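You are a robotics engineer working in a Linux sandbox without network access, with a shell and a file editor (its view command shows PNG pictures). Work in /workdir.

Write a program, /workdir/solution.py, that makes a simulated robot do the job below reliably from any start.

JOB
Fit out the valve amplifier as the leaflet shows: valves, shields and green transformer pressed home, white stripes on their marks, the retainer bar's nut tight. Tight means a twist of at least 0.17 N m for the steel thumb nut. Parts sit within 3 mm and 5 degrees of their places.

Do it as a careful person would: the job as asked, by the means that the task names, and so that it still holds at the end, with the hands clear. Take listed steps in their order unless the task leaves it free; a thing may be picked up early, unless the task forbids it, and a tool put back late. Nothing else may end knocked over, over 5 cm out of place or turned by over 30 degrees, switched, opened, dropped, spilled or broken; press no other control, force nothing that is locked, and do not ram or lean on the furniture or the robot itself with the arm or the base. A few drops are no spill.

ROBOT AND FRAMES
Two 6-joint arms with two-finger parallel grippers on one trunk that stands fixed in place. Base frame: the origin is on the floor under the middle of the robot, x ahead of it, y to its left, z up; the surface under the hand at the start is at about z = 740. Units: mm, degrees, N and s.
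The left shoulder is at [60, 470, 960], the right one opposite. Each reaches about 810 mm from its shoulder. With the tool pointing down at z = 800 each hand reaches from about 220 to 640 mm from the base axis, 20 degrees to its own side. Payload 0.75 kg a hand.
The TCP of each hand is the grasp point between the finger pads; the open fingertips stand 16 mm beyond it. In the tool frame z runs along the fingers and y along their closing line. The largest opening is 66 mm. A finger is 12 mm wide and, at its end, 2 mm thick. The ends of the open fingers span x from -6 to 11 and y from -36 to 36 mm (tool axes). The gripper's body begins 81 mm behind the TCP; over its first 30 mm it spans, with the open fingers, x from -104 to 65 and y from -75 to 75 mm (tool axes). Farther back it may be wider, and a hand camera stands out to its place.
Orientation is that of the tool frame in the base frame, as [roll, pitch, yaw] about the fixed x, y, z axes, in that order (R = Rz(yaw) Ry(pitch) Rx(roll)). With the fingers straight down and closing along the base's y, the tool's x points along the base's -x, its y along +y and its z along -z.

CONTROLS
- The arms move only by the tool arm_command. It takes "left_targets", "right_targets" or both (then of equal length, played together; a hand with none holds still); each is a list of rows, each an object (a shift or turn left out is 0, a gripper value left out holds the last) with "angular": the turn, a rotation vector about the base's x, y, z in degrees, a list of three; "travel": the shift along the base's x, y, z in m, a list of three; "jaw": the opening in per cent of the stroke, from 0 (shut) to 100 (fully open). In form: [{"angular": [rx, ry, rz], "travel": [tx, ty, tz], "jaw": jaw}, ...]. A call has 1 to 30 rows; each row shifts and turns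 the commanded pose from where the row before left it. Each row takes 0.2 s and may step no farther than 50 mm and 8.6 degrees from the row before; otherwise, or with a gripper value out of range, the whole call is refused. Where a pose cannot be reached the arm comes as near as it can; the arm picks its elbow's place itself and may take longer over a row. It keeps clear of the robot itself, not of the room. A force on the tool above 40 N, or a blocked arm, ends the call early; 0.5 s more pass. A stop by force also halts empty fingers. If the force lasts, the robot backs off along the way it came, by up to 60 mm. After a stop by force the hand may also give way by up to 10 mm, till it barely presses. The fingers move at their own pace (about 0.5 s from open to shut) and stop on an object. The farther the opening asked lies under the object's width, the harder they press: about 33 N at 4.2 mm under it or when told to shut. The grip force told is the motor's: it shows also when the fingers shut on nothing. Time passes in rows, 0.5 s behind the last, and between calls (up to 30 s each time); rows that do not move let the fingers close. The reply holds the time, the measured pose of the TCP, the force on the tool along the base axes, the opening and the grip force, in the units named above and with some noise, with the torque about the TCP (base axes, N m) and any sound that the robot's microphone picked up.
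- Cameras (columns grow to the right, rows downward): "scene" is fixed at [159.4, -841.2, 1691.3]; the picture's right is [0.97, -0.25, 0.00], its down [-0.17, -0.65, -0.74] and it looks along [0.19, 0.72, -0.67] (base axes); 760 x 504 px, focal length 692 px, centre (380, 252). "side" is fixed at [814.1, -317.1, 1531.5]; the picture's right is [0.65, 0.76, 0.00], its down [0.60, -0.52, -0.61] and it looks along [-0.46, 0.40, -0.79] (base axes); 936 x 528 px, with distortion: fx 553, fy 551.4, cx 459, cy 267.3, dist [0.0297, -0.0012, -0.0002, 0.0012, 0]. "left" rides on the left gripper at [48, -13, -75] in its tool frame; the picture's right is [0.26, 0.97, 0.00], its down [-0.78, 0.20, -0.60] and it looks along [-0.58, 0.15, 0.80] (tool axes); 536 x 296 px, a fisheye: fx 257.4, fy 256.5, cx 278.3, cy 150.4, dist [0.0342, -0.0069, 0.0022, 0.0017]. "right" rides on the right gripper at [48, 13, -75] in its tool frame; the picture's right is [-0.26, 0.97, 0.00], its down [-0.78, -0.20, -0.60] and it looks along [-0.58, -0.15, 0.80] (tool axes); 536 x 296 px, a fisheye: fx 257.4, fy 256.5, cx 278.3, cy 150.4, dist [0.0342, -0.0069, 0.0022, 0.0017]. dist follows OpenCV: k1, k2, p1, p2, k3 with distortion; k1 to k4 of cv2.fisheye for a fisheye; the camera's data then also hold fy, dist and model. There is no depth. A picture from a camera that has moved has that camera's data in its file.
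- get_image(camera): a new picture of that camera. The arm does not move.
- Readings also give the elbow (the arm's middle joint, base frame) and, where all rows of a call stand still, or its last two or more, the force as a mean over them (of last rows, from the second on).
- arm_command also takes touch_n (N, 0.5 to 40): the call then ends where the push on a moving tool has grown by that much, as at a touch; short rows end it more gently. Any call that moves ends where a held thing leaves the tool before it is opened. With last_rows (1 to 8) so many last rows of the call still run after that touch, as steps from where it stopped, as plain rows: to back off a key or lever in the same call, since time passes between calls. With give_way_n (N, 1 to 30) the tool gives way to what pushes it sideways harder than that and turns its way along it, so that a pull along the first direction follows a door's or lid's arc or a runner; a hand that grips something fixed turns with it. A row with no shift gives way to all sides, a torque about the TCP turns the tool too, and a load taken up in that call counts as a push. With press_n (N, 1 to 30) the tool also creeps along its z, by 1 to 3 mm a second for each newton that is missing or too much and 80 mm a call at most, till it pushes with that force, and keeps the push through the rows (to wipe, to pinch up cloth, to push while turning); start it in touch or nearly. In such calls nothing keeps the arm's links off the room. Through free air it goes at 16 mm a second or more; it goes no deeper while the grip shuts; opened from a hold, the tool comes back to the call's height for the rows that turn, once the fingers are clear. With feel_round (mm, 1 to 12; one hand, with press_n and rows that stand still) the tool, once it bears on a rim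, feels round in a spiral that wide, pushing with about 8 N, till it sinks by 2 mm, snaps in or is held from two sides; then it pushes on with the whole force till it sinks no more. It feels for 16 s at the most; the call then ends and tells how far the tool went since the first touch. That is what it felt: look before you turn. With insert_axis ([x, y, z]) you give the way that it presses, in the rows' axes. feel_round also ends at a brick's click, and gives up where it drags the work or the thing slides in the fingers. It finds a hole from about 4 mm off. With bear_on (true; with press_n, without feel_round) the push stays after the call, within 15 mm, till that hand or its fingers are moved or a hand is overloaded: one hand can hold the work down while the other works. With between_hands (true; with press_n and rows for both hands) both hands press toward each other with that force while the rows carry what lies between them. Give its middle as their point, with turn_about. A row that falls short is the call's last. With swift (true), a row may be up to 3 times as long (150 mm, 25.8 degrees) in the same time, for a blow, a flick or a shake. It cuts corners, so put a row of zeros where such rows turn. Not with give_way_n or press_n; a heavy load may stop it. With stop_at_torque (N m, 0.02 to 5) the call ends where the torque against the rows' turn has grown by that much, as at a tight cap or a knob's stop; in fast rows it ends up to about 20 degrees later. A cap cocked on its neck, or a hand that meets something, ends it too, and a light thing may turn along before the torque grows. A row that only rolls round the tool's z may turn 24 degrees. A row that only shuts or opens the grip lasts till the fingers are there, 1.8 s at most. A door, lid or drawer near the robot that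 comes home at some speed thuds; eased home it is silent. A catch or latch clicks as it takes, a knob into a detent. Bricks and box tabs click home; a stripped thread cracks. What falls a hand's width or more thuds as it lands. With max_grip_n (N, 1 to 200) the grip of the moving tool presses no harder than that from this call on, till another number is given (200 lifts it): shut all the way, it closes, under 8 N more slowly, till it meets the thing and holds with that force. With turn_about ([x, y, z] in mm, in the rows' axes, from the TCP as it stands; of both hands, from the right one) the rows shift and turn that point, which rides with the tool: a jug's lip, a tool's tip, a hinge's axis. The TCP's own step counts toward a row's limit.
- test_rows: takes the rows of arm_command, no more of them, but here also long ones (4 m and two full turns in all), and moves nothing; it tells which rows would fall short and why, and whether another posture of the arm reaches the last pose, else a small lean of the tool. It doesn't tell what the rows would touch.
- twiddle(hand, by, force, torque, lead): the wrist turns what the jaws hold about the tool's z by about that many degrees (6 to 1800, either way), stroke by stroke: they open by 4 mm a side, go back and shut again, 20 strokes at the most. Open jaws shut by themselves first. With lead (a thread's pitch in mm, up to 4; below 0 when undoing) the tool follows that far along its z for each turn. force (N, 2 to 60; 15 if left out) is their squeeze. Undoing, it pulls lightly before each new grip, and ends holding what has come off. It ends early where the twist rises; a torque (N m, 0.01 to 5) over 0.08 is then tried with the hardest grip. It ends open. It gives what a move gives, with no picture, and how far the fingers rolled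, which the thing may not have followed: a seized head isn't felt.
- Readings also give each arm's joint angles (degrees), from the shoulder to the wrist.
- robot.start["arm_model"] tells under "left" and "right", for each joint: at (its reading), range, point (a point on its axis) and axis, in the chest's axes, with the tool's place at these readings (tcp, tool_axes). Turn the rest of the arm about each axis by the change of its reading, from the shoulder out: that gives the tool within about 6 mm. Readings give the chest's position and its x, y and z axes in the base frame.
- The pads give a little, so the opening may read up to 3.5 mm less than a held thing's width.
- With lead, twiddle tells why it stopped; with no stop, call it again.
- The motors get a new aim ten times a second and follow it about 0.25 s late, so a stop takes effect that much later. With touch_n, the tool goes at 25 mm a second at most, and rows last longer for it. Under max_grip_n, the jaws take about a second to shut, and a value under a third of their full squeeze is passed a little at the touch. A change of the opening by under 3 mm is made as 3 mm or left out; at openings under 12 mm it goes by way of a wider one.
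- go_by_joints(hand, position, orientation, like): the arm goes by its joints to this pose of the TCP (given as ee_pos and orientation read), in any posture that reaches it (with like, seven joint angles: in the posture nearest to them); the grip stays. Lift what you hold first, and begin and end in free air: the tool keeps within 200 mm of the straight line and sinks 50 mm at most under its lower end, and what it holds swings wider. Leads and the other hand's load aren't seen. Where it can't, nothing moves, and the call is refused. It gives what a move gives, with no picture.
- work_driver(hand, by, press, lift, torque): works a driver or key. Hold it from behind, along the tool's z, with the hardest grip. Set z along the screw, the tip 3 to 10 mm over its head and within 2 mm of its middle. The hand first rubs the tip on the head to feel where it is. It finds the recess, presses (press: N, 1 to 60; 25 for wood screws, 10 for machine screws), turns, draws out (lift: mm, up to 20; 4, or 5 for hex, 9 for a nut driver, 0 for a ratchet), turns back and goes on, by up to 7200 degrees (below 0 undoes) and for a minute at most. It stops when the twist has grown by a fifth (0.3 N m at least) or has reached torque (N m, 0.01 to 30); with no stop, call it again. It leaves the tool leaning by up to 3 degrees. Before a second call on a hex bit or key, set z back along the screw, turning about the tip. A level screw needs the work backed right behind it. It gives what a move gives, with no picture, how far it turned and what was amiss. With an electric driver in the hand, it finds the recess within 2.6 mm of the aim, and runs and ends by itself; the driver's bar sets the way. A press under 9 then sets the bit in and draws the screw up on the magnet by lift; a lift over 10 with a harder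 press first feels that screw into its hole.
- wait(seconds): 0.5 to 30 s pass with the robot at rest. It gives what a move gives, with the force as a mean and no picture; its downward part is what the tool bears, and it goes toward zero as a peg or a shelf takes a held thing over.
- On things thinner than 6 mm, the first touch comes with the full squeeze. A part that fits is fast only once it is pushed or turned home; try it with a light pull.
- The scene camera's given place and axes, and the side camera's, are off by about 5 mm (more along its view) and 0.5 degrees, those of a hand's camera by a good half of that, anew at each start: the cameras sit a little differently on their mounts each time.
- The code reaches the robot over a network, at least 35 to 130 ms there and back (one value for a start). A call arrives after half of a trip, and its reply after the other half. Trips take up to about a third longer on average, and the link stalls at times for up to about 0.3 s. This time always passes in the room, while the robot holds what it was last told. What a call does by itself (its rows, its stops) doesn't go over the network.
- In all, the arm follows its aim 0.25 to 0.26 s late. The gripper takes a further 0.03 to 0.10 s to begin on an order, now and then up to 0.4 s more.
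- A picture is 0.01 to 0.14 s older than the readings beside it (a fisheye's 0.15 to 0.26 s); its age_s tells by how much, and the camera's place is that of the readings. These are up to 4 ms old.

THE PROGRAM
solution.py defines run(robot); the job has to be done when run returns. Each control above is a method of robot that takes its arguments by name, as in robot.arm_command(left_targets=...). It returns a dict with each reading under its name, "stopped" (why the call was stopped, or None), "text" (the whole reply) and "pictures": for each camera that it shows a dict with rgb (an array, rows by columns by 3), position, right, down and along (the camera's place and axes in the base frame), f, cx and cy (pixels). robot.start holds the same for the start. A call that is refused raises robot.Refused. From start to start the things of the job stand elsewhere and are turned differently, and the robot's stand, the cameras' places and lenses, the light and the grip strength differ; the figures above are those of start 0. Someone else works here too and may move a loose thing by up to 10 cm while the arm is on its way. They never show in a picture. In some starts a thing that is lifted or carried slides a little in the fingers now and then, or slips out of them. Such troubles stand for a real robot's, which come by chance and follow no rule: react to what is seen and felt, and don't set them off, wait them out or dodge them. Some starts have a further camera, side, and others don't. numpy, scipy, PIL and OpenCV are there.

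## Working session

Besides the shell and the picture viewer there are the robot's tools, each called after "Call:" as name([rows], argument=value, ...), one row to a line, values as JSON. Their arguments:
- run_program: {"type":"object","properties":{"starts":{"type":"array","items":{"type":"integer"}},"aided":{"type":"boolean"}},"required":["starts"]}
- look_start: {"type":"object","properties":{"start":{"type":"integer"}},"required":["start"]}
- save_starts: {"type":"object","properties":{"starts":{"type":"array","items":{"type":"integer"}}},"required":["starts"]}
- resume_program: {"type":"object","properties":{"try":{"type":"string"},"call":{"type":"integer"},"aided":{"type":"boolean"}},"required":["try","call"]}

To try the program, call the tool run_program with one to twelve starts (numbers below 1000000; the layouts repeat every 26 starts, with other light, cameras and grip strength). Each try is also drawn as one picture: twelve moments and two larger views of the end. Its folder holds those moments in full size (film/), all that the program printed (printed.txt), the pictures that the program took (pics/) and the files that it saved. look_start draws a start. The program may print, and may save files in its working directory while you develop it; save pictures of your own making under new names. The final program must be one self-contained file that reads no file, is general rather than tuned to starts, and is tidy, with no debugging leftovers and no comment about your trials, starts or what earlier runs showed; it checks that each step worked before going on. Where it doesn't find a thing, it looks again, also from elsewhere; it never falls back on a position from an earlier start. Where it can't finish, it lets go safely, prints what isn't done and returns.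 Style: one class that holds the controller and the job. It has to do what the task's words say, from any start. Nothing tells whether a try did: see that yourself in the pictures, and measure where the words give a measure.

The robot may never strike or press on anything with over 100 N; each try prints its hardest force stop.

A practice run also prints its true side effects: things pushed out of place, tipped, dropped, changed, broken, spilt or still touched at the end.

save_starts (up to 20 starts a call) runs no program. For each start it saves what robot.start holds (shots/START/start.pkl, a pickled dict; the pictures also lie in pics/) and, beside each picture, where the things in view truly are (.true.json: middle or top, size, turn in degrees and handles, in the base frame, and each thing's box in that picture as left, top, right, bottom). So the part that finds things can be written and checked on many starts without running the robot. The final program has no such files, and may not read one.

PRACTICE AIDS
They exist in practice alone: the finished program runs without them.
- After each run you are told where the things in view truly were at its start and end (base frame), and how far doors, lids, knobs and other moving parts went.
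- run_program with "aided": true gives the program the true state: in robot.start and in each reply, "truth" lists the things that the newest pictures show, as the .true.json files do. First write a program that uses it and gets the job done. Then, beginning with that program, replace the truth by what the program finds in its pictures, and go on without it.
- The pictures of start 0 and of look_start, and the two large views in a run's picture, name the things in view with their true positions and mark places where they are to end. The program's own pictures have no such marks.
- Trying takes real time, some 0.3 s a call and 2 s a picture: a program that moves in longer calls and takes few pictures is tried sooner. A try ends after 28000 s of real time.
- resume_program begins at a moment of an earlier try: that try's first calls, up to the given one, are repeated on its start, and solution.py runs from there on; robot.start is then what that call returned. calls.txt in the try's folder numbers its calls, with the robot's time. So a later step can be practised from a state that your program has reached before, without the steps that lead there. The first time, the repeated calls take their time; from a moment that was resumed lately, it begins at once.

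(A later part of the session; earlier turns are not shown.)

```bash
cd /workdir && head -5 runs/069_start133/calls.txt | cut -c1-250; ls runs/069_start133/pics/*.png | awk -F/ '{print $4}' | tr '\n' ' ' | tail -c 1500; echo; grep -n "get_image" runs/069_start133/calls.txt | tail -40 | cut -c1-100; cat dev/vw.py; cat dev/e18.py
```

```text
1 3.0 s arm_command
2 5.3 s arm_command
3 5.4 s get_image
4 7.4 s arm_command
5 7.5 s get_image
ight.png 129_right.png 137_right.png 142_right.png 146_right.png 148_right.png 175_right.png 178_right.png 187_right.png 197_right.png 200_right.png 207_right.png 222_right.png 224_right.png 230_left.png 235_left.png 239_left.png 241_left.png 243_left.png 270_left.png 276_right.png 285_right.png 290_right.png 292_right.png 305_right.png 313_right.png 316_right.png 318_right.png 332_left.png 338_left.png 343_left.png 345_left.png 347_left.png 371_left.png 378_left.png 381_left.png 383_left.png 385_left.png 407_left.png 414_left.png 419_left.png 421_left.png 423_left.png 498_left.png 504_left.png 516_left.png 523_left.png 528_left.png 530_left.png 532_left.png 557_left.png 560_left.png 568_left.png 571_left.png 573_left.png 575_left.png 611_left.png 617_left.png 624_left.png 626_left.png 628_left.png 662_left.png 669_left.png 672_left.png 674_left.png 676_left.png 721_left.png 726_left.png 730_left.png 732_left.png 734_left.png 754_left.png 758_left.png 770_left.png 772_left.png 774_left.png 776_left.png 778_left.png 780_left.png 782_left.png 785_left.png 787_left.png 789_left.png 791_left.png 793_left.png 795_left.png 797_left.png 799_left.png 801_left.png 805_right.png 807_right.png 809_right.png 811_right.png 813_right.png 815_right.png 817_right.png 819_right.png 821_right.png 823_right.png 825_right.png 827_right.png 829_right.png 831_right.png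 836_left.png 853_left.png 860_left.png 865_left.png 867_left.png 879_left.png 885_left.png 889_left.png 891_left.png 893_left.png 
717:717 1122.0 s get_image
719:719 1124.0 s get_image
721:721 1126.3 s get_image
723:723 1128.2 s get_image
725:725 1130.1 s get_image
727:727 1132.0 s get_image
729:729 1133.9 s get_image
731:731 1135.8 s get_image
733:733 1137.8 s get_image
735:735 1139.7 s get_image
737:737 1141.6 s get_image
739:739 1143.5 s get_image
741:741 1145.8 s get_image
743:743 1148.3 s get_image
745:745 1151.8 s get_image
747:747 1153.5 s get_image
751:751 1160.8 s get_image
753:753 1162.9 s get_image
755:755 1165.2 s get_image
757:757 1167.1 s get_image
759:759 1169.0 s get_image
761:761 1170.9 s get_image
763:763 1172.8 s get_image
765:765 1174.7 s get_image
767:767 1176.8 s get_image
769:769 1178.7 s get_image
771:771 1180.6 s get_image
773:773 1182.5 s get_image
775:775 1184.5 s get_image
777:777 1186.0 s get_image
781:781 1205.5 s get_image
798:798 1234.4 s get_image
805:805 1242.1 s get_image
810:810 1251.4 s get_image
812:812 1256.7 s get_image
823:823 1273.0 s get_image
829:829 1280.7 s get_image
833:833 1284.8 s get_image
835:835 1288.4 s get_image
837:837 1290.8 s get_image
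from lib import *
def pic(F,v,k=2,ov=True):
    im=cv2.resize((255*np.clip(v.rgb/240,0,1)**.75).astype(np.uint8),None,fx=k,fy=k,interpolation=cv2.INTER_CUBIC)
    if ov and getattr(v,'held',None):
        kind,foot,frame=v.held; E=Fitter.outline(kind,(v.place-foot)@frame); draw(v,np.vstack([Fitter.project(v,foot+p[x]@frame.T) for p,_,_,x in E]),(255,0,255),im,k)
    if ov and getattr(v,'amp',None):
        E=F.amp_outline((v.place-v.amp[0])@v.amp[1]); draw(v,Fitter.project(v,v.amp[0]+np.vstack([e[0] for e in E])@v.amp[1].T),(0,255,255),im,k)
    return im
if __name__=='__main__':
    F,d=get(glob.glob('/workdir/runs/'+sys.argv[1]+'.pkl')[0]); V=d['views']; idx=[int(a) for a in sys.argv[3:]] or range(len(V))
    mont([pic(F,V[i]) for i in idx],'/tmp/m.png',int(sys.argv[2]),min(1,1.75/int(sys.argv[2])),list(idx))
def checkpoint(robot):
    import glob, re
    t = robot.start['t']; best = None
    for p in sorted(glob.glob(f'/workdir/runs/*_start{here()}/printed.txt'), reverse=True):
        for name, call, tt in re.findall(r'dump (\S+) call (\d+) t (\S+)', open(p).read()):
            if abs(float(tt) - t) < .051: return load(robot, os.path.dirname(p) + f'/{name}.pkl')
def run(robot):
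    watch(); t0 = time.time()
    if robot.start['t'] > 1:
        F, d = checkpoint(robot); upgrade(F)
        if not F.parts: F.take_stock(d['views'])
        if not F.failures: F.failures = dict.fromkeys(d['steps'], 0)
        F.failures = dict.fromkeys(F.failures, 0)
        del d
    else:
        F = Fitter(Spy(robot)); Log.quiet = True; views = F.survey(); dump(F, 'survey', views=views); Log.quiet = False; Log.views = []
        F.take_stock(views); del views
    try:
        F.work()
    except Exception:
        traceback.print_exc()
    dump(F, f'm{Log.k}', views=Log.views)
    F.withdraw()
    print('END', {k: v for k, v in F.failures.items() if v}, 'left', [s for s in F.failures if not F.filled(*s)], 'real %.0f cpu %.0f' % (time.time() - t0, time.process_time()))
```

```bash
cd /workdir && cat src/60_grasp.py src/70_handle.py
```

```text
    # ---------------------------------------------------------------- choosing grips

    @staticmethod
    def solid_of(kind, foot, frame):
        shape = SHAPES[kind]
        middle = foot + frame[:, 2] * shape.height / 2
        if kind == "bar":
            return np.array([*middle[:2], bearing(frame[:, 0]), BAR_HALF, shape.radius, 0.0, middle[2] + 4 + BAR_HALF * abs(frame[2, 0])])
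        slant = np.hypot(*frame[:2, 2])
        top = middle[2] + abs(frame[2, 2]) * shape.height / 2 + slant * shape.radius
        return np.array([*middle[:2], bearing(frame[:, 2]), slant * max(shape.height - 1.4 * shape.radius, 0.0) / 2, 0.0, shape.radius, top])

    @staticmethod
    def cloud_of(kind):
        """Points on a part's surface in its own frame."""
        shape = SHAPES[kind]
        if kind == "bar":
            return np.array([(x, y, 0.0) for x in np.linspace(-BAR_HALF, BAR_HALF, 9) for y in (-shape.radius, 0.0, shape.radius)])
        return np.vstack([shape.radius * compass(np.arange(0.0, 360.0, 45.0)) + z * UP for z in np.linspace(0.0, shape.height, 5)])

    def rate(self, arm, kind, foot, frame, places, axes, solids, spare=0.0):
        """How well tool poses suit for holding a part where it stands: mm of free room, less some drawbacks."""
        joints, stretch = self.inverse(arm, places, axes)
        stretch = np.maximum(stretch, self.inverse(arm, places + 60.0 * UP, axes)[1] - 4.0)
        usable = (stretch < 599.0) & (joints[..., 4] > 9.0) & (axes[..., 2, 2] < -0.2) & (np.abs(axes[..., 2, 1]) < 0.7)
        joints = joints - arm.error[:6]
        usable &= np.all((joints > JOINT_LOW) & (joints < JOINT_HIGH), axis=-1)
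        merit, gap = np.full(usable.shape, -99.0), 2.0 * (SHAPES[kind].radius + spare) + OPENING
        if usable.any():
            room = self.clearance(arm, places[usable], axes[usable], gap, solids)
            body, fingers = (places[usable][:, None] + cloud @ np.swapaxes(axes[usable], -1, -2) for cloud in (self.body, self.finger_cloud(gap)))
            room = np.minimum(room, self.distance(body, [self.solid_of(kind, foot, frame)]).min(-1) - 3.0)
            room = np.minimum(room, 3.0 * self.distance(fingers, self.amp_solids()[1:3]).min(-1) - 8.0)
            merit[usable] = np.minimum(room, 9.0 + 0.1 * room)
        merit -= 0.1 * np.maximum(stretch - 570.0, 0.0) + 0.3 * np.maximum(joints[..., 1] - 62.0, 0.0) + 0.1 * np.maximum(28.0 - joints[..., 4], 0.0)
        return merit - 0.01 * np.maximum(np.abs(joints[..., 5]) - 90.0, 0.0) - 6.0 * np.abs(axes[..., 2, 1])

    def grip_tables(self, kind, foot, frame, solids, depth=None, across=0.0, skew=0.0, tilt=0.0):
        """For each arm the tool poses round a part, by grip, lean and turn, and how well each one suits; they may be off its middle or askew."""
        shape = SHAPES[kind]
        spare = abs(across) + shape.radius * abs(skew) / 35.0
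        turned = frame @ spin(2, np.arange(0.0, 360.0, 180.0 if kind == "bar" else TURN_STEP))
        spots = np.array([(along, 0.0, height) for along, height in shape.grips])
        axes = np.broadcast_to(spin(2, skew) @ turned @ attitude(0.0, LEANS + tilt)[:, None], (len(spots), len(LEANS), len(turned), 3, 3))
        places = foot + np.einsum("tij,gj->gti", turned, spots)[:, None] - axes @ (PAD[0], across, depth or shape.depth)
        unseen = np.maximum((spots[:, 2:] - 5.0) * np.sin(np.radians(LEANS)) - 34.0, 0.0)
        drawback = (np.interp(LEANS, (-90.0, -60.0, -5.0, 15.0, 40.0, 75.0), (3.0, 4.0, 0.4, 0.0, 0.5, 2.6)) + 0.12 * unseen + 0.5 * np.arange(len(spots))[:, None])[..., None]
        return [Record(arm=arm, places=places, axes=axes, spare=np.full(places.shape[:-1], spare),
                       merit=self.rate(arm, kind, foot, frame, places, axes, solids, spare) - drawback) for arm in self.arms.values()]

    @staticmethod
    def lies(part):
        return part.frame[2, 2] < 0.7

    def depth_for(self, part):
        """How far along the fingers a part is taken: a thin one that lies needs the very tips."""
        return 10.5 if part.kind == "small" and self.lies(part) else SHAPES[part.kind].depth

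    def odd_grips(self, part, solids):
        """More tables for a tight spot: one finger may sweep a standing part to the middle, and both may swing a lying one square."""
        if part.kind in OFF_CENTRE and not self.lies(part):
            for sign, turn, tilt in product((-1.0, 1.0), TURN_STEP * np.arange(3) / 3, (0.0, 2.5)):
                yield self.grip_tables(part.kind, part.foot, part.frame @ spin(2, turn), solids, None, sign * OFF_CENTRE[part.kind], 0.0, tilt)
        elif self.lies(part):
            body = self.cloud_of(part.kind) @ part.frame.T - MIDDLES[part.kind] * part.frame[:, 2]
            for skew in SKEWS / SHAPES[part.kind].radius:
                if self.distance(part.foot + MIDDLES[part.kind] * part.frame[:, 2] + body @ spin(2, skew).T, solids).min() > 0.0:
                    yield self.grip_tables(part.kind, part.foot, part.frame, solids, self.depth_for(part), 0.0, skew)

    def tables_of(self, part, solids=None):
        """The grips on a part where it is; those that were tried in vain count less."""
        solids = self.solids(part) if solids is None else solids
        tables = self.grip_tables(part.kind, part.foot, part.frame, solids, self.depth_for(part))
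        for others in self.odd_grips(part, solids) if not part.seat and max(table.merit.max() for table in tables) < 0.0 else ():
            for table, other in zip(tables, others):
                better = other.merit > table.merit + 1.0
                table.axes, table.places = np.where(better[..., None, None], other.axes, table.axes), np.where(better[..., None], other.places, table.places)
                table.spare, table.merit = np.where(better, other.spare, table.spare), np.where(better, other.merit, table.merit)
        for table in tables:
            for arm, axes in part.tried:
                table.merit -= 2.0 * (arm is table.arm) * (np.sum(table.axes * axes, axis=(-1, -2)) > 2.8)
        return tables

    @staticmethod
    def with_leeway(merit, turn=90.0):
        """The merit of poses from which the hand also has to go this far round the part."""
        near, far = (ndimage.minimum_filter1d(np.maximum(merit, floor), size, mode="wrap") for floor, size in ((-6.0, 5), (0.0, 11)))
        return merit - np.clip(np.abs(turn) / 25.0, 0.3, 1.0) * np.maximum(merit - 0.75 * near - 0.25 * far - 1.0, 0.0)

    def best_move(self, part, sources, targets, doubt=None):
        """The best grip with which one hand can both take a part and put it; one that is then turned has a `doubt` about its stripe."""
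        moves, turns = [], np.arange(0.0, 360.0, TURN_STEP)
        turns = np.abs(wrap(turns[:, None] - turns)) * (part.kind in STRIPES)
        for source, target in zip(sources, targets):
            taking, putting = source.merit[..., None], target.merit[..., None, :]
            putting = putting if doubt is None else self.with_leeway(putting, turns + doubt)
            merit = 0.9 * np.minimum(taking, putting) + 0.1 * np.maximum(taking, putting) - (0.0 if doubt is None else 0.012 * turns)
            index = np.unravel_index(merit.argmax(), merit.shape)
            moves.append(Record(part=part, merit=merit[index], putting=target.merit[index[:2] + index[3:]], arm=source.arm,
                                place=source.places[index[:3]], axes=source.axes[index[:3]], spare=source.spare[index[:3]], aside=None))
        return max(moves, key=lambda move: move.merit)

    def grip_in_place(self, part):
        tables = self.tables_of(part)
        for table in tables if part.kind in TURNED else ():
            table.merit = self.with_leeway(table.merit, part.doubt + 10.0)
        return self.best_move(part, tables, tables)

    def free_spots(self, part, count, shunned=()):
        """Some places on the bench, apart from each other, that are clear and easy to reach."""
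        cells = self.grid(np.arange(self.near, 560.0, 10.0), self.middle + np.arange(-190.0, 191.0, 10.0), TABLE).reshape(-1, 3)
        size, ample = SHAPES[part.kind].radius, 80.0 if part.kind == "bar" else 45.0
        room = np.minimum(self.distance(cells + 5.0 * UP, [*self.solids(), *shunned]), self.beside(cells + 12.0 * UP)) - size
        far = np.max([np.linalg.norm((cells - arm.shoulder)[:, :2], axis=1) for arm in self.arms.values()], axis=0)
        score, spots = np.where(room > 14.0, np.minimum(room, ample) - 0.12 * np.maximum(far - 560.0, 0.0), -np.inf), []
        while len(spots) < count and np.isfinite(score.max()):
            spots.append(cells[score.argmax()])
            score[np.linalg.norm(cells - spots[-1], axis=1) < 70.0] = -np.inf
        return spots

    def resting_poses(self, part, spot, lying=False):
        """The ways in which a part has room to stand or lie on a spot of the bench; a stripe had best point as it will at home."""
        shape, solids = SHAPES[part.kind], self.solids(part)
        if lying:
            poses = [(spot + shape.radius * UP - shape.height / 2 * frame[:, 2], frame) for frame in spin(2, np.arange(0.0, 360.0, 45.0)) @ spin(1, 90.0)]
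        else:
            poses = [(spot, frame) for frame in self.home_pose(part.kind, POST)[1] @ spin(2, np.arange(0.0, 180.0 if part.kind == "bar" else 1.0, 30.0))]
        return [(foot, frame) for foot, frame in poses if self.room(foot + self.cloud_of(part.kind) @ frame.T + 3.0 * UP, solids).min() > 7.0]

    def move_aside(self, part, sources, targets=None, more=(), shunned=()):
        """The best move of a part to a free spot from which it can go on; one that cannot be stood up yet is laid down better."""
        solids, depth, best = np.vstack([self.solids(part), *more]), self.depth_for(part), Record(part=part, merit=-99.0, aside=None)
        spots, upright = self.free_spots(part, 6, shunned), []
        for lying in (False, True):
            if lying and (best.merit > 2.0 or not self.lies(part)):
                break
            across = np.where(np.abs(np.abs(LEANS) - 90.0) < 12.0, 0.5, -99.0)[:, None]
            goals = [Record(merit=np.maximum(np.max([table.merit for table in tables], axis=0), across)) for tables in zip(*upright)] if lying else targets
            for pose in (pose for spot in spots for pose in self.resting_poses(part, spot, lying)):
                arrivals = self.grip_tables(part.kind, *pose, solids, depth)
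                tables = self.grip_tables(part.kind, *pose, solids) if self.lies(part) and not lying else arrivals
                move = self.best_move(part, sources, arrivals)
                onward = self.best_move(part, tables, goals or tables, TURNED.get(part.kind) if targets and not lying else None).merit
                move.merit, move.aside = 0.9 * min(move.merit, onward) + 0.1 * max(move.merit, onward) - lying, pose
                best = max(best, move, key=lambda move: move.merit)
                upright += [] if lying else [arrivals]
        return best

    def home_pose(self, kind, spot, amp=None):
        """Foot and axes of a part at home, its stripe along the first axis."""
        amp = amp or self.amp
        return self.on_amp(*spot, SHAPES[kind].home, amp), amp[1] @ spin(2, -90.0 * (kind in STRIPES))

    def home_solid(self, kind, spot):
        return self.solid_of(kind, *self.home_pose(kind, spot))

    def in_order(self, steps, before=()):
        """Sorts steps so that each leaves the hands room for the later ones."""
        def ease(step):
            solids = np.vstack([self.amp_solids(), *(self.home_solid(*other) for other in [*before, *steps] if other != step)])
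            merits = [table.merit for table in self.grip_tables(step[0], *self.home_pose(*step), solids)]
            return max((self.with_leeway(merit) if step[0] in TURNED else merit).max() for merit in merits)

        steps, order = list(steps), []
        while steps:
            order.insert(0, max(steps, key=ease))
            steps.remove(order[0])
        return order

    def loose(self, kind=None):
        return [part for part in self.parts if part.seat is None and kind in (None, part.kind)]

    def move_toward(self, part, spot, sources):
        """The best move of a part to its place, or to a spot on the way where it gets a better grip."""
        pose, solids = self.home_pose(part.kind, spot), self.solids(part)
        move = self.best_move(part, sources, self.grip_tables(part.kind, *pose, solids, self.depth_for(part)), part.doubt if part.kind in TURNED else None)
        if move.merit < 5.0 and part.moves < 4:
            aside = self.move_aside(part, sources, self.grip_tables(part.kind, *pose, solids))
            move = aside if aside.merit > move.merit + (1.5 if move.putting > 2.0 else 0.5) else move
        return move

    def make_room(self, move, plan, seen=()):
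        """A move, or first that of a loose part that is in its way; `plan` gives the move from a part's grips."""
        part = move.part
        others = [other for other in self.loose() if not any(other is known for known in (part, *seen))]
        blockers = [other for other in others if np.hypot(*(other.foot - part.foot)[:2]) < 15.0 and other.foot[2] > part.foot[2] + 5.0]
        shunned, least = [], -99.0
        if not blockers and move.merit < 2.0:
            free = plan(self.tables_of(part, self.solids(part, *others)))
            if free.merit > move.merit + 1.5:
                hand = free.place + np.vstack([self.finger_cloud(2.0 * SHAPES[part.kind].radius + OPENING), self.body]) @ free.axes.T
                blockers, least = [other for other in self.by_distance(hand, others, 14.0) if other.moves < 3], max(move.merit, -6.0)
                shunned = [(*(free.place - 70.0 * free.axes[:, 2])[:2], 0.0, 0.0, 0.0, 75.0, DECK)]
        for other in blockers:
            def away(sources, other=other):
                return self.move_aside(other, sources, shunned=shunned)

            first = away(self.tables_of(other))
            first = first if seen else self.make_room(first, away, [part])
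            if first.merit > least:
                return first
        return move

    def rescue(self, part, filled):
        """The move aside of a part that would be hard to get at once a place is filled, if that helps."""
        fixed = self.solids(*self.loose())
        later = max(table.merit.max() for table in self.tables_of(part, np.vstack([fixed, filled])))
        if later > 4.0 or later > max(table.merit.max() for table in self.tables_of(part, fixed)) - 0.3:
            return None

        def away(sources):
            return self.move_aside(part, sources, more=[filled])

        move = self.make_room(away(self.tables_of(part)), away)
        return move if move.merit > max(later - 2.0, -6.0) else None

    def next_move(self, kind, spot):
        """What to carry next toward filling a place: the part itself, or something that has to be set aside first."""
        for part in self.parts:
            if part.kind == kind and part.seat == spot:
< truncated lines 222-281 >
... = np.meshgrid(np.arange(-30.0, 151.0, 15.0), np.arange(-60.0, 61.0, 20.0), np.arange(0.0, 61.0, 20.0), np.arange(0.0, 37.0, 12.0))
        ways = np.stack(ways, -1).reshape(-1, 4)
        places, axes = place + ways[:, :3] @ spin(2, bearing(axes[:, 1]) + 90.0).T, axes @ spin(1, ways[:, 3])
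        worth = aside * np.abs(ways[:, 1]) / (90.0 + np.abs(ways[:, 0])) - np.linalg.norm(ways * (1, 1, 1, 2.5), axis=1) / 500.0
        return self.best_view(arm, places, axes, worth, points, solids).joints

    def lookout(self, part):
        """The best view, for either free hand, of the side of a part on which its stripe is thought to be."""
        ways = np.meshgrid(np.arange(-75.0, 76.0, 15.0), np.arange(33.0, 70.0, 9.0), (130.0, 165.0, 200.0), np.arange(0.0, 360.0, 22.5), np.arange(-15.0, 61.0, 15.0))
        turn, rise, far, heading, lean = (way.ravel() for way in ways)
        stripe, solids, views = np.outer(STRIPES[part.kind][0][1], UP) + (17.0, 0.0, 0.0), self.solids(part), []
        points = part.foot + np.vstack([stripe, stripe, rings((24.0, 30.0), (24.0, 60.0))[::8], rings((45.0, 12.0))[::8]]) @ part.frame.T
        eyes, axes = part.foot + 35.0 * UP + far[:, None] * (part.frame @ spin(2, turn) @ spin(1, -rise))[..., 0], attitude(heading, lean)
        worth = 0.5 * np.cos(np.radians(turn)) - far / 700.0 - np.abs(lean - 20.0) / 600.0 - rise / 300.0
        for arm in (arm for arm in self.arms.values() if not arm.holds):
            places = eyes - axes @ self.mounted(arm)[0]
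            cramped = self.room(np.stack([eyes, places, places - 110.0 * axes[..., 2], places - HAND * axes[..., 2]]), self.solids()).min(0) < 22.0
            views.append(self.best_view(arm, places, axes, worth - cramped - np.linalg.norm(eyes - self.spot(arm), axis=1) / 3000.0, points, solids))
        return max(views, key=lambda view: view.score)

    def confirm(self, part, views, steps):
        """Corrects the pose of a loose part by close views; tells whether it shows there."""
        solids, lying, depth = self.solids(part), self.lies(part), 2.0 if len(views) > 1 else 0.5
        level = SHAPES[part.kind].radius - TELLTALES[part.kind][0] * part.frame[2, 2] if lying else 12.0 * (part.foot[2] > TABLE + 6.0)
        spread = (4, 4, depth, 2, 2, 6) if lying else (5, 5, depth, 0.5, 0.5, 5 if part.kind == "bar" else 0.01)
        fit = self.refine(views, part.kind, np.append(part.foot[:2], TABLE + level), part.frame, 1.5, steps, spread, solids[solids[:, 6] > TABLE + 20.0], part.sense)
        part.score = fit.score
        if part.score > 0.45:
            part.sense = fit.sense
            self.put_at(part, fit.foot, fit.frame)
        return part.score > 0.45

    def forget(self, part, place):
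        self.parts = [other for other in self.parts if other is not part]
        self.lost.append(place)

    def locate(self, part, views):
        """Corrects the pose of a part that is about to be taken; a seated one goes with the amplifier."""
        axis = part.frame[:, 2]
        if part.seat:
            self.sight_again(views)
            amp = views[0].arm.amp
            self.put_at(part, np.append(self.on_amp(*part.seat, DECK, amp)[:2], part.foot[2]), amp[1] @ spin(2, bearing(amp[1].T @ part.frame[:, 0])))
        elif not self.confirm(part, views, 5 if len(views) == 1 else 3) and len(views) == 1:
            self.forget(part, part.foot)
            raise Trouble(f"a {NAMES[part.kind]} is not where it was")
        elif axis @ part.frame[:, 2] < 0.0:
            raise Trouble(f"a {NAMES[part.kind]} lies the other way round")

    def take(self, move):
        """Finds a part again from close by and grips it."""
        part, arm, move.part.merit = move.part, move.arm, move.merit
        part.inside = part.planned = ((part.foot - move.place) @ move.axes, move.axes.T @ part.frame)
        self.set_jaw(arm, self.opening_for(arm, part, move.place, move.axes, move.spare), 1)
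        points = part.foot + self.cloud_of(part.kind) @ part.frame.T
        self.travel(arm, self.vantage(arm, np.append(move.place[:2], part.solid[6] + 28.0), move.axes, points, self.solids(part), 0.3), rest=2)
        views, arm.amp = [self.look(arm)], self.amp
        self.locate(part, views)
        self.reach_for(arm, part)
        views.append(self.look(arm))
        self.locate(part, views)
        self.read_stripe(part, views)
        self.clasp(arm, part)
        self.pops = []

    def lift(self, arm):
        """Lifts the held part off whatever it stands on or in."""
        part = arm.holds
        height = self.tool_pose(arm)[0][2] + (70.0 if part.seat and part.kind == "shield" else 35.0)
        part.seat = None
        self.move(arm, *self.raised(arm, arm.joints, height, 602.0), 10.0, rest=1)
        part.home, part.others, self.pops = None, None, []
        self.inspect(arm)

    def come_down(self, arm, point, place, axes, height, target):
        """Brings the hand down to a tool pose from this height, steering a point of it."""
        above = self.raised(arm, self.joints_for(arm, place, axes), height, 602.0)[0]
        self.travel(arm, self.joints_for(arm, above, axes), rest=1)
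        self.settle(arm, point, above + axes @ point, 2.0, 8.0)
        if not self.lower(arm, point, place + axes @ point, axes):
            raise Trouble(f"the fingers met something over {target}")
        self.settle(arm, point, place + axes @ point, 1.5, 2.5)

    def reach_for(self, arm, part):
        """Brings the open fingers down on both sides of a part."""
        pad = np.array([PAD[0], 0.0, self.depth_for(part)])
        self.come_down(arm, pad, *self.hand_for(part, part.foot, part.frame), part.solid[6] + 28.0, f"a {NAMES[part.kind]}")

    def clasp(self, arm, part):
        """Shuts the fingers on a part, which they bring into the middle and square to themselves; softly where it may swing or slide far."""
        place, axes = self.hand_for(part, part.foot, part.frame)
        self.settle(arm, PAD, place + axes @ PAD)
        if self.lies(part) or abs(part.inside[0][1]) > 8.0:
            self.send(arm, [], jaw=0.0, rest=8, max_grip_n=4.0)
            self.send(arm, [], jaw=0.0, rest=4, max_grip_n=200.0)
        else:
            self.set_jaw(arm, 0.0)
        if abs(arm.gap - 2.0 * SHAPES[part.kind].radius + 1.0) > 3.5:
            if arm.gap < 5.0:
                self.forget(part, part.foot)
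            self.set_jaw(arm, 2.0 * SHAPES[part.kind].radius + OPENING + 3.0)
            raise Trouble(f"the fingers did not close on the {NAMES[part.kind]}")
        place, axes = self.tool_pose(arm)
        across = axes[:, 1] @ part.frame * ((0, 1, 0) if part.kind == "bar" else (1, 1, 0))
        normal, pad = np.cross(part.frame @ unit(across), axes[:, 1]), place + axes @ (PAD[0], 0.0, self.depth_for(part))
        turn = twist(np.degrees(np.arcsin(min(np.linalg.norm(normal), 1.0))) * unit(normal))
        foot = pad + turn @ (part.foot - pad)
        arm.holds = part
        self.hold_as(arm, foot - ((foot - place) @ axes[:, 1]) * axes[:, 1], turn @ part.frame)
        part.gripped, part.doubt = part.inside, np.hypot(part.doubt, 1.0)

    def inspect(self, arm, carried=True):
        """Looks at the held part and corrects how it sits in the fingers, also after a slip."""
        part, view = arm.holds, self.look(arm)
        if arm.gap < 2.0 * SHAPES[part.kind].radius - 9.0:
            arm.holds = None
            self.forget(part, view.tool[0])
            raise Trouble(f"the {NAMES[part.kind]} slipped out of the fingers")
        foot, frame = self.held_pose(arm, part.gripped)
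        basis = np.column_stack([np.cross(view.tool[1][:, 1], frame[:, 2]), view.tool[1][:, 1], frame[:, 2]])
        pad = view.tool[0] + view.tool[1] @ PAD
        spread = (1.0, 1.0, 1.5, 1.5, 3.0, 1.5) if part.kind == "bar" else (0.5, 1.5, 1.5, 1.5, 0.3, 0.01)
        fit = self.fit([view], part.kind, foot, frame, spread, (5, 3, 2), (pad - foot) @ frame, None, basis)
        if carried:
            slips = np.stack(np.meshgrid(np.arange(-6.0, 6.1, 1.5), np.arange(-15.0, 6.1, 1.5), np.arange(-18.0, 18.1, 3.0)), -1).reshape(-1, 3)
            turns = basis @ spin(1, slips[:, 2]) @ basis.T
            feet, frames = pad + turns @ (foot - pad) + slips[:, :2] @ basis[:, ::2].T, turns @ frame
            size = np.linalg.norm(slips * (4.0, 1.0, 0.5 if part.kind == "bar" else 2.5), axis=1)
            best = np.argmax(self.match([view], part.kind, feet, frames, 1.5, ()) - 0.008 * size)
            slid = self.fit([view], part.kind, feet[best], frames[best], spread, (5, 3, 2), (pad - foot) @ frame, None, basis)
            if slid.share > max(fit.share + 0.125, 0.5) and slid.score > fit.score + 0.2:
                self.hold_as(arm, slid.foot, slid.frame)
                part.gripped, fit = part.inside, slid
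        if fit.share > 0.4:
            self.hold_as(arm, fit.foot, fit.frame)
        self.put_at(part, *self.held_pose(arm))
        return view

    def read_stripe(self, part, views):
        """Turns a keyed part's first axis toward its stripe as the views show it, or else toward the side that was seen least."""
        if part.kind not in STRIPES:
            return
        total, weight = self.stripe_signs(views, part.kind, part.foot, part.frame, self.solids(part))
        score = ndimage.gaussian_filter1d(total / (weight + 0.5), 2.0, mode="wrap")
        near = score.argmax() + np.arange(-10, 11)
        part.looked = part.looked + ndimage.minimum_filter1d(weight, 21, mode="wrap")
        if score.max() > 0.04 and weight[near % 360].min() > 0.3:
            angle = wrap(np.average(near, weights=np.maximum(score[near % 360] - 0.5 * score.max(), 0.0)))
            eye = (views[-1].place - part.foot) @ part.frame
            doubt = np.hypot(0.9, 5.0 * np.sin(np.radians(bearing(eye) - angle))) + 3.0 * (len(views) > 2)
            if abs(angle) < 12.0 + 3.0 * doubt * (part.doubt < FAIR < 2.0 * doubt):
                angle, doubt = angle / (1.0 + (doubt / part.doubt) ** 2), min(doubt, part.doubt)
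            elif part.doubt < FAIR and part.looked[0] < 0.3:
                return
            part.looked, part.doubt = np.zeros(360), doubt
        elif part.doubt >= GUESS or part.doubt > SURE and part.looked[0] > 1.5:
            angle = np.argmax(ndimage.gaussian_filter1d(np.exp(-2.0 * part.looked), 30.0, mode="wrap"))
            part.looked, part.doubt = np.roll(part.looked, -angle), GUESS
        else:
            return
        turn = spin(2, angle)
        part.frame = part.frame @ turn
        part.inside, part.gripped = ((foot, frame @ turn) for foot, frame in (part.inside, part.gripped))

    def view_stripe(self, part):
        """Reads the stripe of a standing part with a free hand, if one can get a view of it; gives the hand."""
        view = self.lookout(part)
        arm, arm.amp = view.arm, self.amp
        if view.score > 0.0:
            self.travel(arm, view.joints, rest=3)
            views = [self.look(arm)]
            self.locate(part, views)
            if part.seat:
                fit = self.fit(views, part.kind, part.foot, part.frame, (2.0, 2.0, 1.5, 1.0, 1.0, 0.01), (4, 2, 2), TELLTALES[part.kind][0], self.solids(part))
                self.put_at(part, fit.foot, fit.frame)
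            self.read_stripe(part, views)
        return arm

    def seek_stripe(self, part):
        """Looks for the stripe of a keyed part from up to three sides, as long as that tells anything new."""
        for _ in range(3):
            before = part.frame
            if part.doubt < SURE or self.lies(part):
                return
            self.view_stripe(part)
            if part.frame[:, 0] @ before[:, 0] > 0.95:
                return

    def best_turn(self, arm, foot, frame, free=True):
        """Axes for the held part at a place that suit the hand: any turn of `frame`, the nearer the better for a stripe."""
        part = arm.holds
        turns = np.arange(-180.0, 180.0, 180.0 if part.kind == "bar" else TURN_STEP)
        frames = frame @ spin(2, turns)
        places, axes = self.hand_for(part, foot, frames)
        merit = self.rate(arm, part.kind, foot, frame, places, axes, self.solids(part))
        if part.kind in TURNED and not free:
            merit = self.with_leeway(merit, np.abs(turns) + part.doubt)
        if part.kind in STRIPES:
            merit = merit - 0.012 * np.abs(turns)
        return frames[merit.argmax()], merit.max()

    def opening_for(self, arm, part, place, axes, spare=0.0):
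        """How wide the fingers may open round a part at this tool pose, each with this much to spare."""
        gaps, solids = np.minimum(2.0 * (SHAPES[part.kind].radius + spare) + np.arange(8.0, 25.0, 2.0), STROKE), self.solids(part)
        rooms = [self.room(place + self.finger_cloud(gap) @ axes.T, solids).min() for gap in gaps]
        return gaps[np.argmax(np.minimum(rooms, (gaps - gaps[0]) / 2.0 + 4.0) + 0.01 * gaps)]

    def release(self, arm):
        """Opens the fingers without a jerk and lifts them clear of the part."""
        part = arm.holds
        self.relax(arm, 0.8)
        self.set_jaw(arm, self.opening_for(arm, part, *self.tool_pose(arm)), 2)
        arm.holds = None
        self.rise(arm, part.solid[6] + 30.0)

    def rise(self, arm, height):
        self.move(arm, *self.raised(arm, arm.joints, height, 602.0), 10.0)

    def set_down(self, arm, spot, frame):
        """Puts the held part on the bench."""
        part = arm.holds
        unread = part.kind in STRIPES and part.doubt > FAIR and frame[2, 2] > 0.7
        frame = self.best_turn(arm, spot, spin(2, 180.0) if unread else frame)[0]
        self.travel(arm, self.joints_for(arm, *self.hand_for(part, spot + 22.0 * UP, frame)), rest=2)
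        self.inspect(arm)
        self.move(arm, *self.hand_for(part, spot + 7.0 * UP, frame), 6.0, rest=2)
        left = self.touch_down(arm, part.inside[0], spot - 12.0 * UP)
        if left < 2.0:
            self.near = max(self.near, spot[0] + 35.0)
            raise Trouble("the bench does not reach this far")
        if left > 20.5:
            self.fixtures.append(np.array([*spot[:2], 0.0, 0.0, 0.0, 10.0, TABLE + 5.0]))
            self.lost.append(spot)
            raise self.held_up(arm)
        foot = self.held_pose(arm)[0]
        self.put_at(part, np.append(foot[:2], np.clip(foot[2], spot[2] - 3.0, spot[2] + 3.0)), frame)
        part.moves, part.tried, part.doubt = part.moves + 1, [], np.hypot(part.doubt, 2.0)
        self.release(arm)

    def put_away(self, arm):
        """Puts the held part on the free spot that suits the hand best."""
        part = arm.holds
        poses = [pose for spot in self.free_spots(part, 8) for lying in {False, self.lies(part)} for pose in self.resting_poses(part, spot, lying)]
        if not poses:
            raise Trouble("there is no free spot on the bench")
        self.set_down(arm, *max(poses, key=lambda pose: self.best_turn(arm, *pose)[1] + 6.0 * pose[1][2, 2]))
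```

```bash
cd /workdir && cat > dev/mp.py <<'EOF'
import sys, cv2, numpy as np, glob, os
run=sys.argv[1]; cols=int(sys.argv[2]); k=float(sys.argv[3]); ims=[]
for n in sys.argv[4:]:
    for p in sorted(glob.glob(f'/workdir/runs/{run}/pics/{int(n):03d}_*.png')):
        im=cv2.imread(p); im=(255*np.clip(im/240,0,1)**.75).astype(np.uint8); im=cv2.resize(im,(int(536*k),int(296*k)),interpolation=cv2.INTER_CUBIC)
        cv2.putText(im,os.path.basename(p)[:-4],(5,16),0,.5,(0,255,255),1); ims.append(im)
while len(ims)%cols: ims.append(ims[0]*0)
cv2.imwrite('/tmp/m.png',np.vstack([np.hstack(ims[i:i+cols]) for i in range(0,len(ims),cols)]))
EOF
python3 dev/mp.py 069_start133 3 0.9 721 726 730 732 734 754 758 770 772 836 853 860 889 891 893; sed -n '664,716p' runs/069_start133/calls.txt | tr '\n' ';' | sed 's/arm_command/a/g'; ls runs/069_start135/film
```

```text
664 1040.3 s a;665 1041.5 s a;666 1043.3 s a;667 1045.3 s a;668 1049.2 s a;669 1049.3 s get_image;670 1050.7 s a;671 1052.3 s a;672 1053.8 s a;673 1054.7 s a;674 1054.8 s get_image;675 1055.9 s a;676 1057.3 s a;677 1058.9 s a;678 1059.0 s get_image;679 1063.9 s a;680 1064.0 s get_image;681 1067.0 s a;682 1067.0 s get_image;683 1068.6 s a;684 1070.0 s a;685 1071.5 s a;686 1072.7 s a;687 1073.9 s a;688 1075.1 s a;689 1076.3 s a;690 1077.5 s a;691 1078.7 s a;692 1079.9 s a;693 1081.1 s a;694 1082.3 s a;695 1083.5 s a;696 1084.5 s a;697 1086.1 s a;698 1087.1 s a;699 1090.7 s a;700 1094.4 s a;701 1094.5 s get_image;702 1096.0 s a;703 1097.5 s a;704 1098.5 s a;705 1098.6 s get_image;706 1099.7 s a;707 1105.9 s a;708 1107.3 s a;709 1108.7 s a;710 1111.1 s a;711 1112.7 s a;712 1115.9 s a;713 1116.7 s a;714 1117.7 s a;715 1119.1 s a;716 1121.9 s a;00_0s.png
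01_36s.png
02_115s.png
03_168s.png
04_241s.png
05_372s.png
06_520s.png
07_791s.png
08_926s.png
09_1084s.png
10_1337s.png
11_1484s.png
```

View /tmp/m.png

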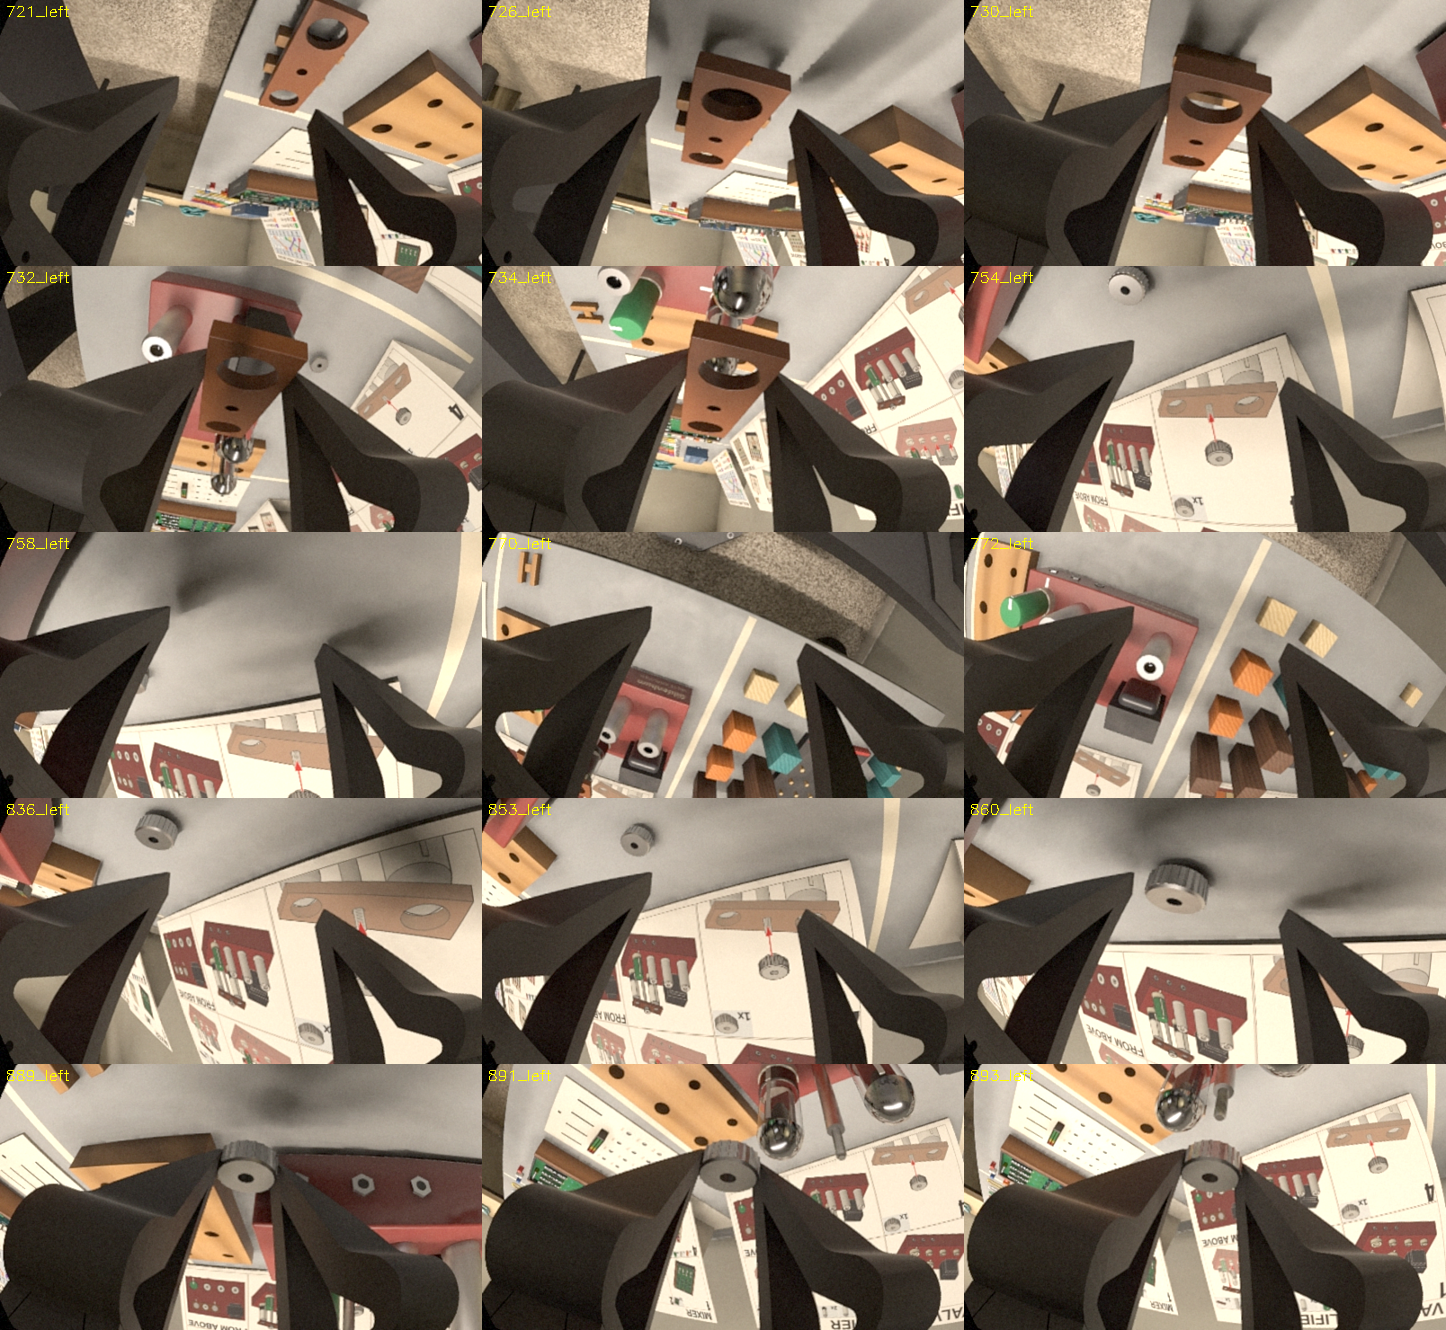

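```bash
cd /workdir && python3 dev/mp.py 069_start133 4 0.66 774 776 778 780 782 785 787 789 791 793 795 797 && cp /tmp/m.png /tmp/m1.png; ls runs/069_start133/film; cat src/10_arm.py | sed -n '/def touch_down/,$p'; sed -n '/def next_move/,$p' src/60_grasp.py
```

```text
00_0s.png
01_52s.png
02_121s.png
03_197s.png
04_276s.png
05_431s.png
06_602s.png
07_871s.png
08_1022s.png
09_1264s.png
10_1476s.png
11_1788s.png
    def touch_down(self, arm, point, goal, steer=True):
        """Lets a point of the hand sink toward a goal with a light push at most; gives the height that is left."""
        step, sinking = 5.0, 2.0
        for _ in range(12):
            here = self.spot(arm, point)
            if here[2] < goal[2] + 0.5:
                break
            self.feel_trail(arm)
            change = np.eye(6)[1] * (step - sinking * steer) / -self.slopes(arm, here)[2, 1]
            change += steer * self.fine_change(arm, here, np.append(np.clip(goal - here, -1.5, 1.5)[:2], -sinking))
            self.send(arm, [np.where(np.abs(change) > 0.02, arm.joints + change + np.sign(change) * FRICTION, arm.aim)], rest=2)
            sunk = here[2] - self.spot(arm, point)[2]
            if sunk < 0.8 and step > 5.0:
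                break
            step, sinking = (5.0, min(0.7 * sunk, 4.0)) if sunk > 0.8 else (9.0, 0.5)
        return self.spot(arm, point)[2] - goal[2]

    def seek(self, arm, point, goal, widest):
        """Slides a lightly pressed point round a goal in a widening spiral; tells whether it dropped."""
        here = self.spot(arm, point)
        base, bias = arm.joints + self.fine_change(arm, here, (goal - here) * (1, 1, 0) - 2.0 * UP), np.zeros(3)
        for first in range(1, int(10 * widest) - 8, 2):
            steps = np.arange(first, first + 2.0)
            spots = (0.8 + 0.1 * steps)[:, None] * compass(30.0 * steps)
            changes = [self.fine_change(arm, here, spot + bias) for spot in spots]
            self.send(arm, [self.bearing_on(arm, here, base + change + 0.8 * np.sign(change) * FRICTION * (1, 0, 0, 1, 1, 0), 2.0) for change in changes])
            if self.spot(arm, point)[2] < here[2] - 1.8:
                self.relax(arm, 1.0)
                return True
            bias = np.clip(bias + 0.25 * (goal + spots[-1] - self.spot(arm, point)) * (1, 1, 0), -3.0, 3.0)
        return False

    def hop(self, arm, point, goal):
        """Lets a point sink past a goal; from a rim it is lifted and set down on the likeliest spot not yet tried. Tells whether it got by."""
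        cells, target, still = goal + self.grid(*[np.arange(-2.4, 2.5, 0.3)] * 2, 0.0), goal, 0
        chance = np.exp(-0.7 * np.sum((cells - goal) ** 2, axis=-1))
        for _ in range(64):
            here = self.spot(arm, point)
            if here[2] < goal[2] - 4.5:
                return True
            if still == 2:
                chance *= 1.0 - 0.8 * np.exp(-2.0 * np.sum((cells - here)[..., :2] ** 2, axis=-1))
                target = cells.reshape(-1, 3)[ndimage.gaussian_filter(chance, 1.0).argmax()]
            self.feel_trail(arm)
            miss, rise = (target - here) * (1, 1, 0) * (still != 1), 2.0 if still == 2 else -4.0
            aim = arm.aim + self.fine_change(arm, here, 0.6 * miss / max(np.linalg.norm(miss), 1.0))
            aim[1] = arm.joints[1] + rise / self.slopes(arm, here)[2, 1] - np.sign(rise) * FRICTION[1]
            self.send(arm, [aim], rest=2)
            still = 0 if self.spot(arm, point)[2] < here[2] - 0.6 else (still + 1) % 3
        return False

    def sink(self, arm, point, level):
        self.touch_down(arm, point, np.append(self.spot(arm, point)[:2], level))

    def land(self, arm, point, mouth, depth, enough):
        """Feels a point of the held part into a mouth, also before and behind it, which the camera tells worst; tells whether it sank enough."""
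        ahead, rim = compass(bearing(self.tool_pose(arm)[1][:, 1]) - 90.0), mouth[2]
        for attempt, offset in enumerate((0.0, -3.0, 3.0, 0.0, -5.5, 5.5)):
            if attempt:
                place, axes = self.tool_pose(arm)
                self.move(arm, place + (rim + 5.0 - self.spot(arm, point)[2]) * UP, axes, 6.0, rest=2)
            goal = np.append((mouth + offset * ahead)[:2], rim)
            self.aim_over(arm, point, goal)
            self.touch_down(arm, point, goal - 3.5 * UP, False)
            rim = max(rim, self.spot(arm, point)[2])
            if self.spot(arm, point)[2] < rim - 2.6:
                self.sink(arm, point, rim - depth)
            if self.spot(arm, point)[2] > rim - enough and self.seek(arm, point, goal, 2.4):
                self.sink(arm, point, rim - depth)
            if self.spot(arm, point)[2] < rim - enough:
                return True
        return False

    def press(self, arm, home):
        """Pushes the held part straight down ever harder, till it is heard to be home, begins to lean, or no more is allowed."""
        base, part = arm.joints, arm.holds
        start = self.spot(arm, part.inside[0])
        for force in (6.0, 10.0, 13.0, 16.0, 19.0, 22.0, 25.0, 28.0):
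            place = self.spot(arm, part.inside[0])
            if part.home or place[2] < home[2] - 7.0 or np.hypot(*(place - start)[:2]) > 2.6 or self.send(arm, [self.bearing_on(arm, home, base, force)], rest=2):
                break
        if not part.home:
            self.relax(arm, 0.8)
    def next_move(self, kind, spot):
        """What to carry next toward filling a place: the part itself, or something that has to be set aside first."""
        for part in self.parts:
            if part.kind == kind and part.seat == spot:
                shield = self.cover_of(part)
                return self.move_aside(shield, self.tables_of(shield)) if shield else self.grip_in_place(part)
        if not self.loose(kind):
            raise Trouble("it is not to be seen")
        options = [self.move_toward(part, spot, self.tables_of(part)) for part in self.loose(kind)]
        best = max(options, key=lambda move: min(move.merit, 6.0) + 0.01 * move.part.foot[0] - 1.5 * bool(move.aside) - 0.7 * move.part.misses)
        move = self.make_room(best, lambda sources: self.move_toward(best.part, spot, sources))
        others = [part for part in self.loose() if part is not move.part and part.moves < 2 and not move.aside]
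        return next(filter(None, (self.rescue(part, self.home_solid(kind, spot)) for part in others)), move)
```

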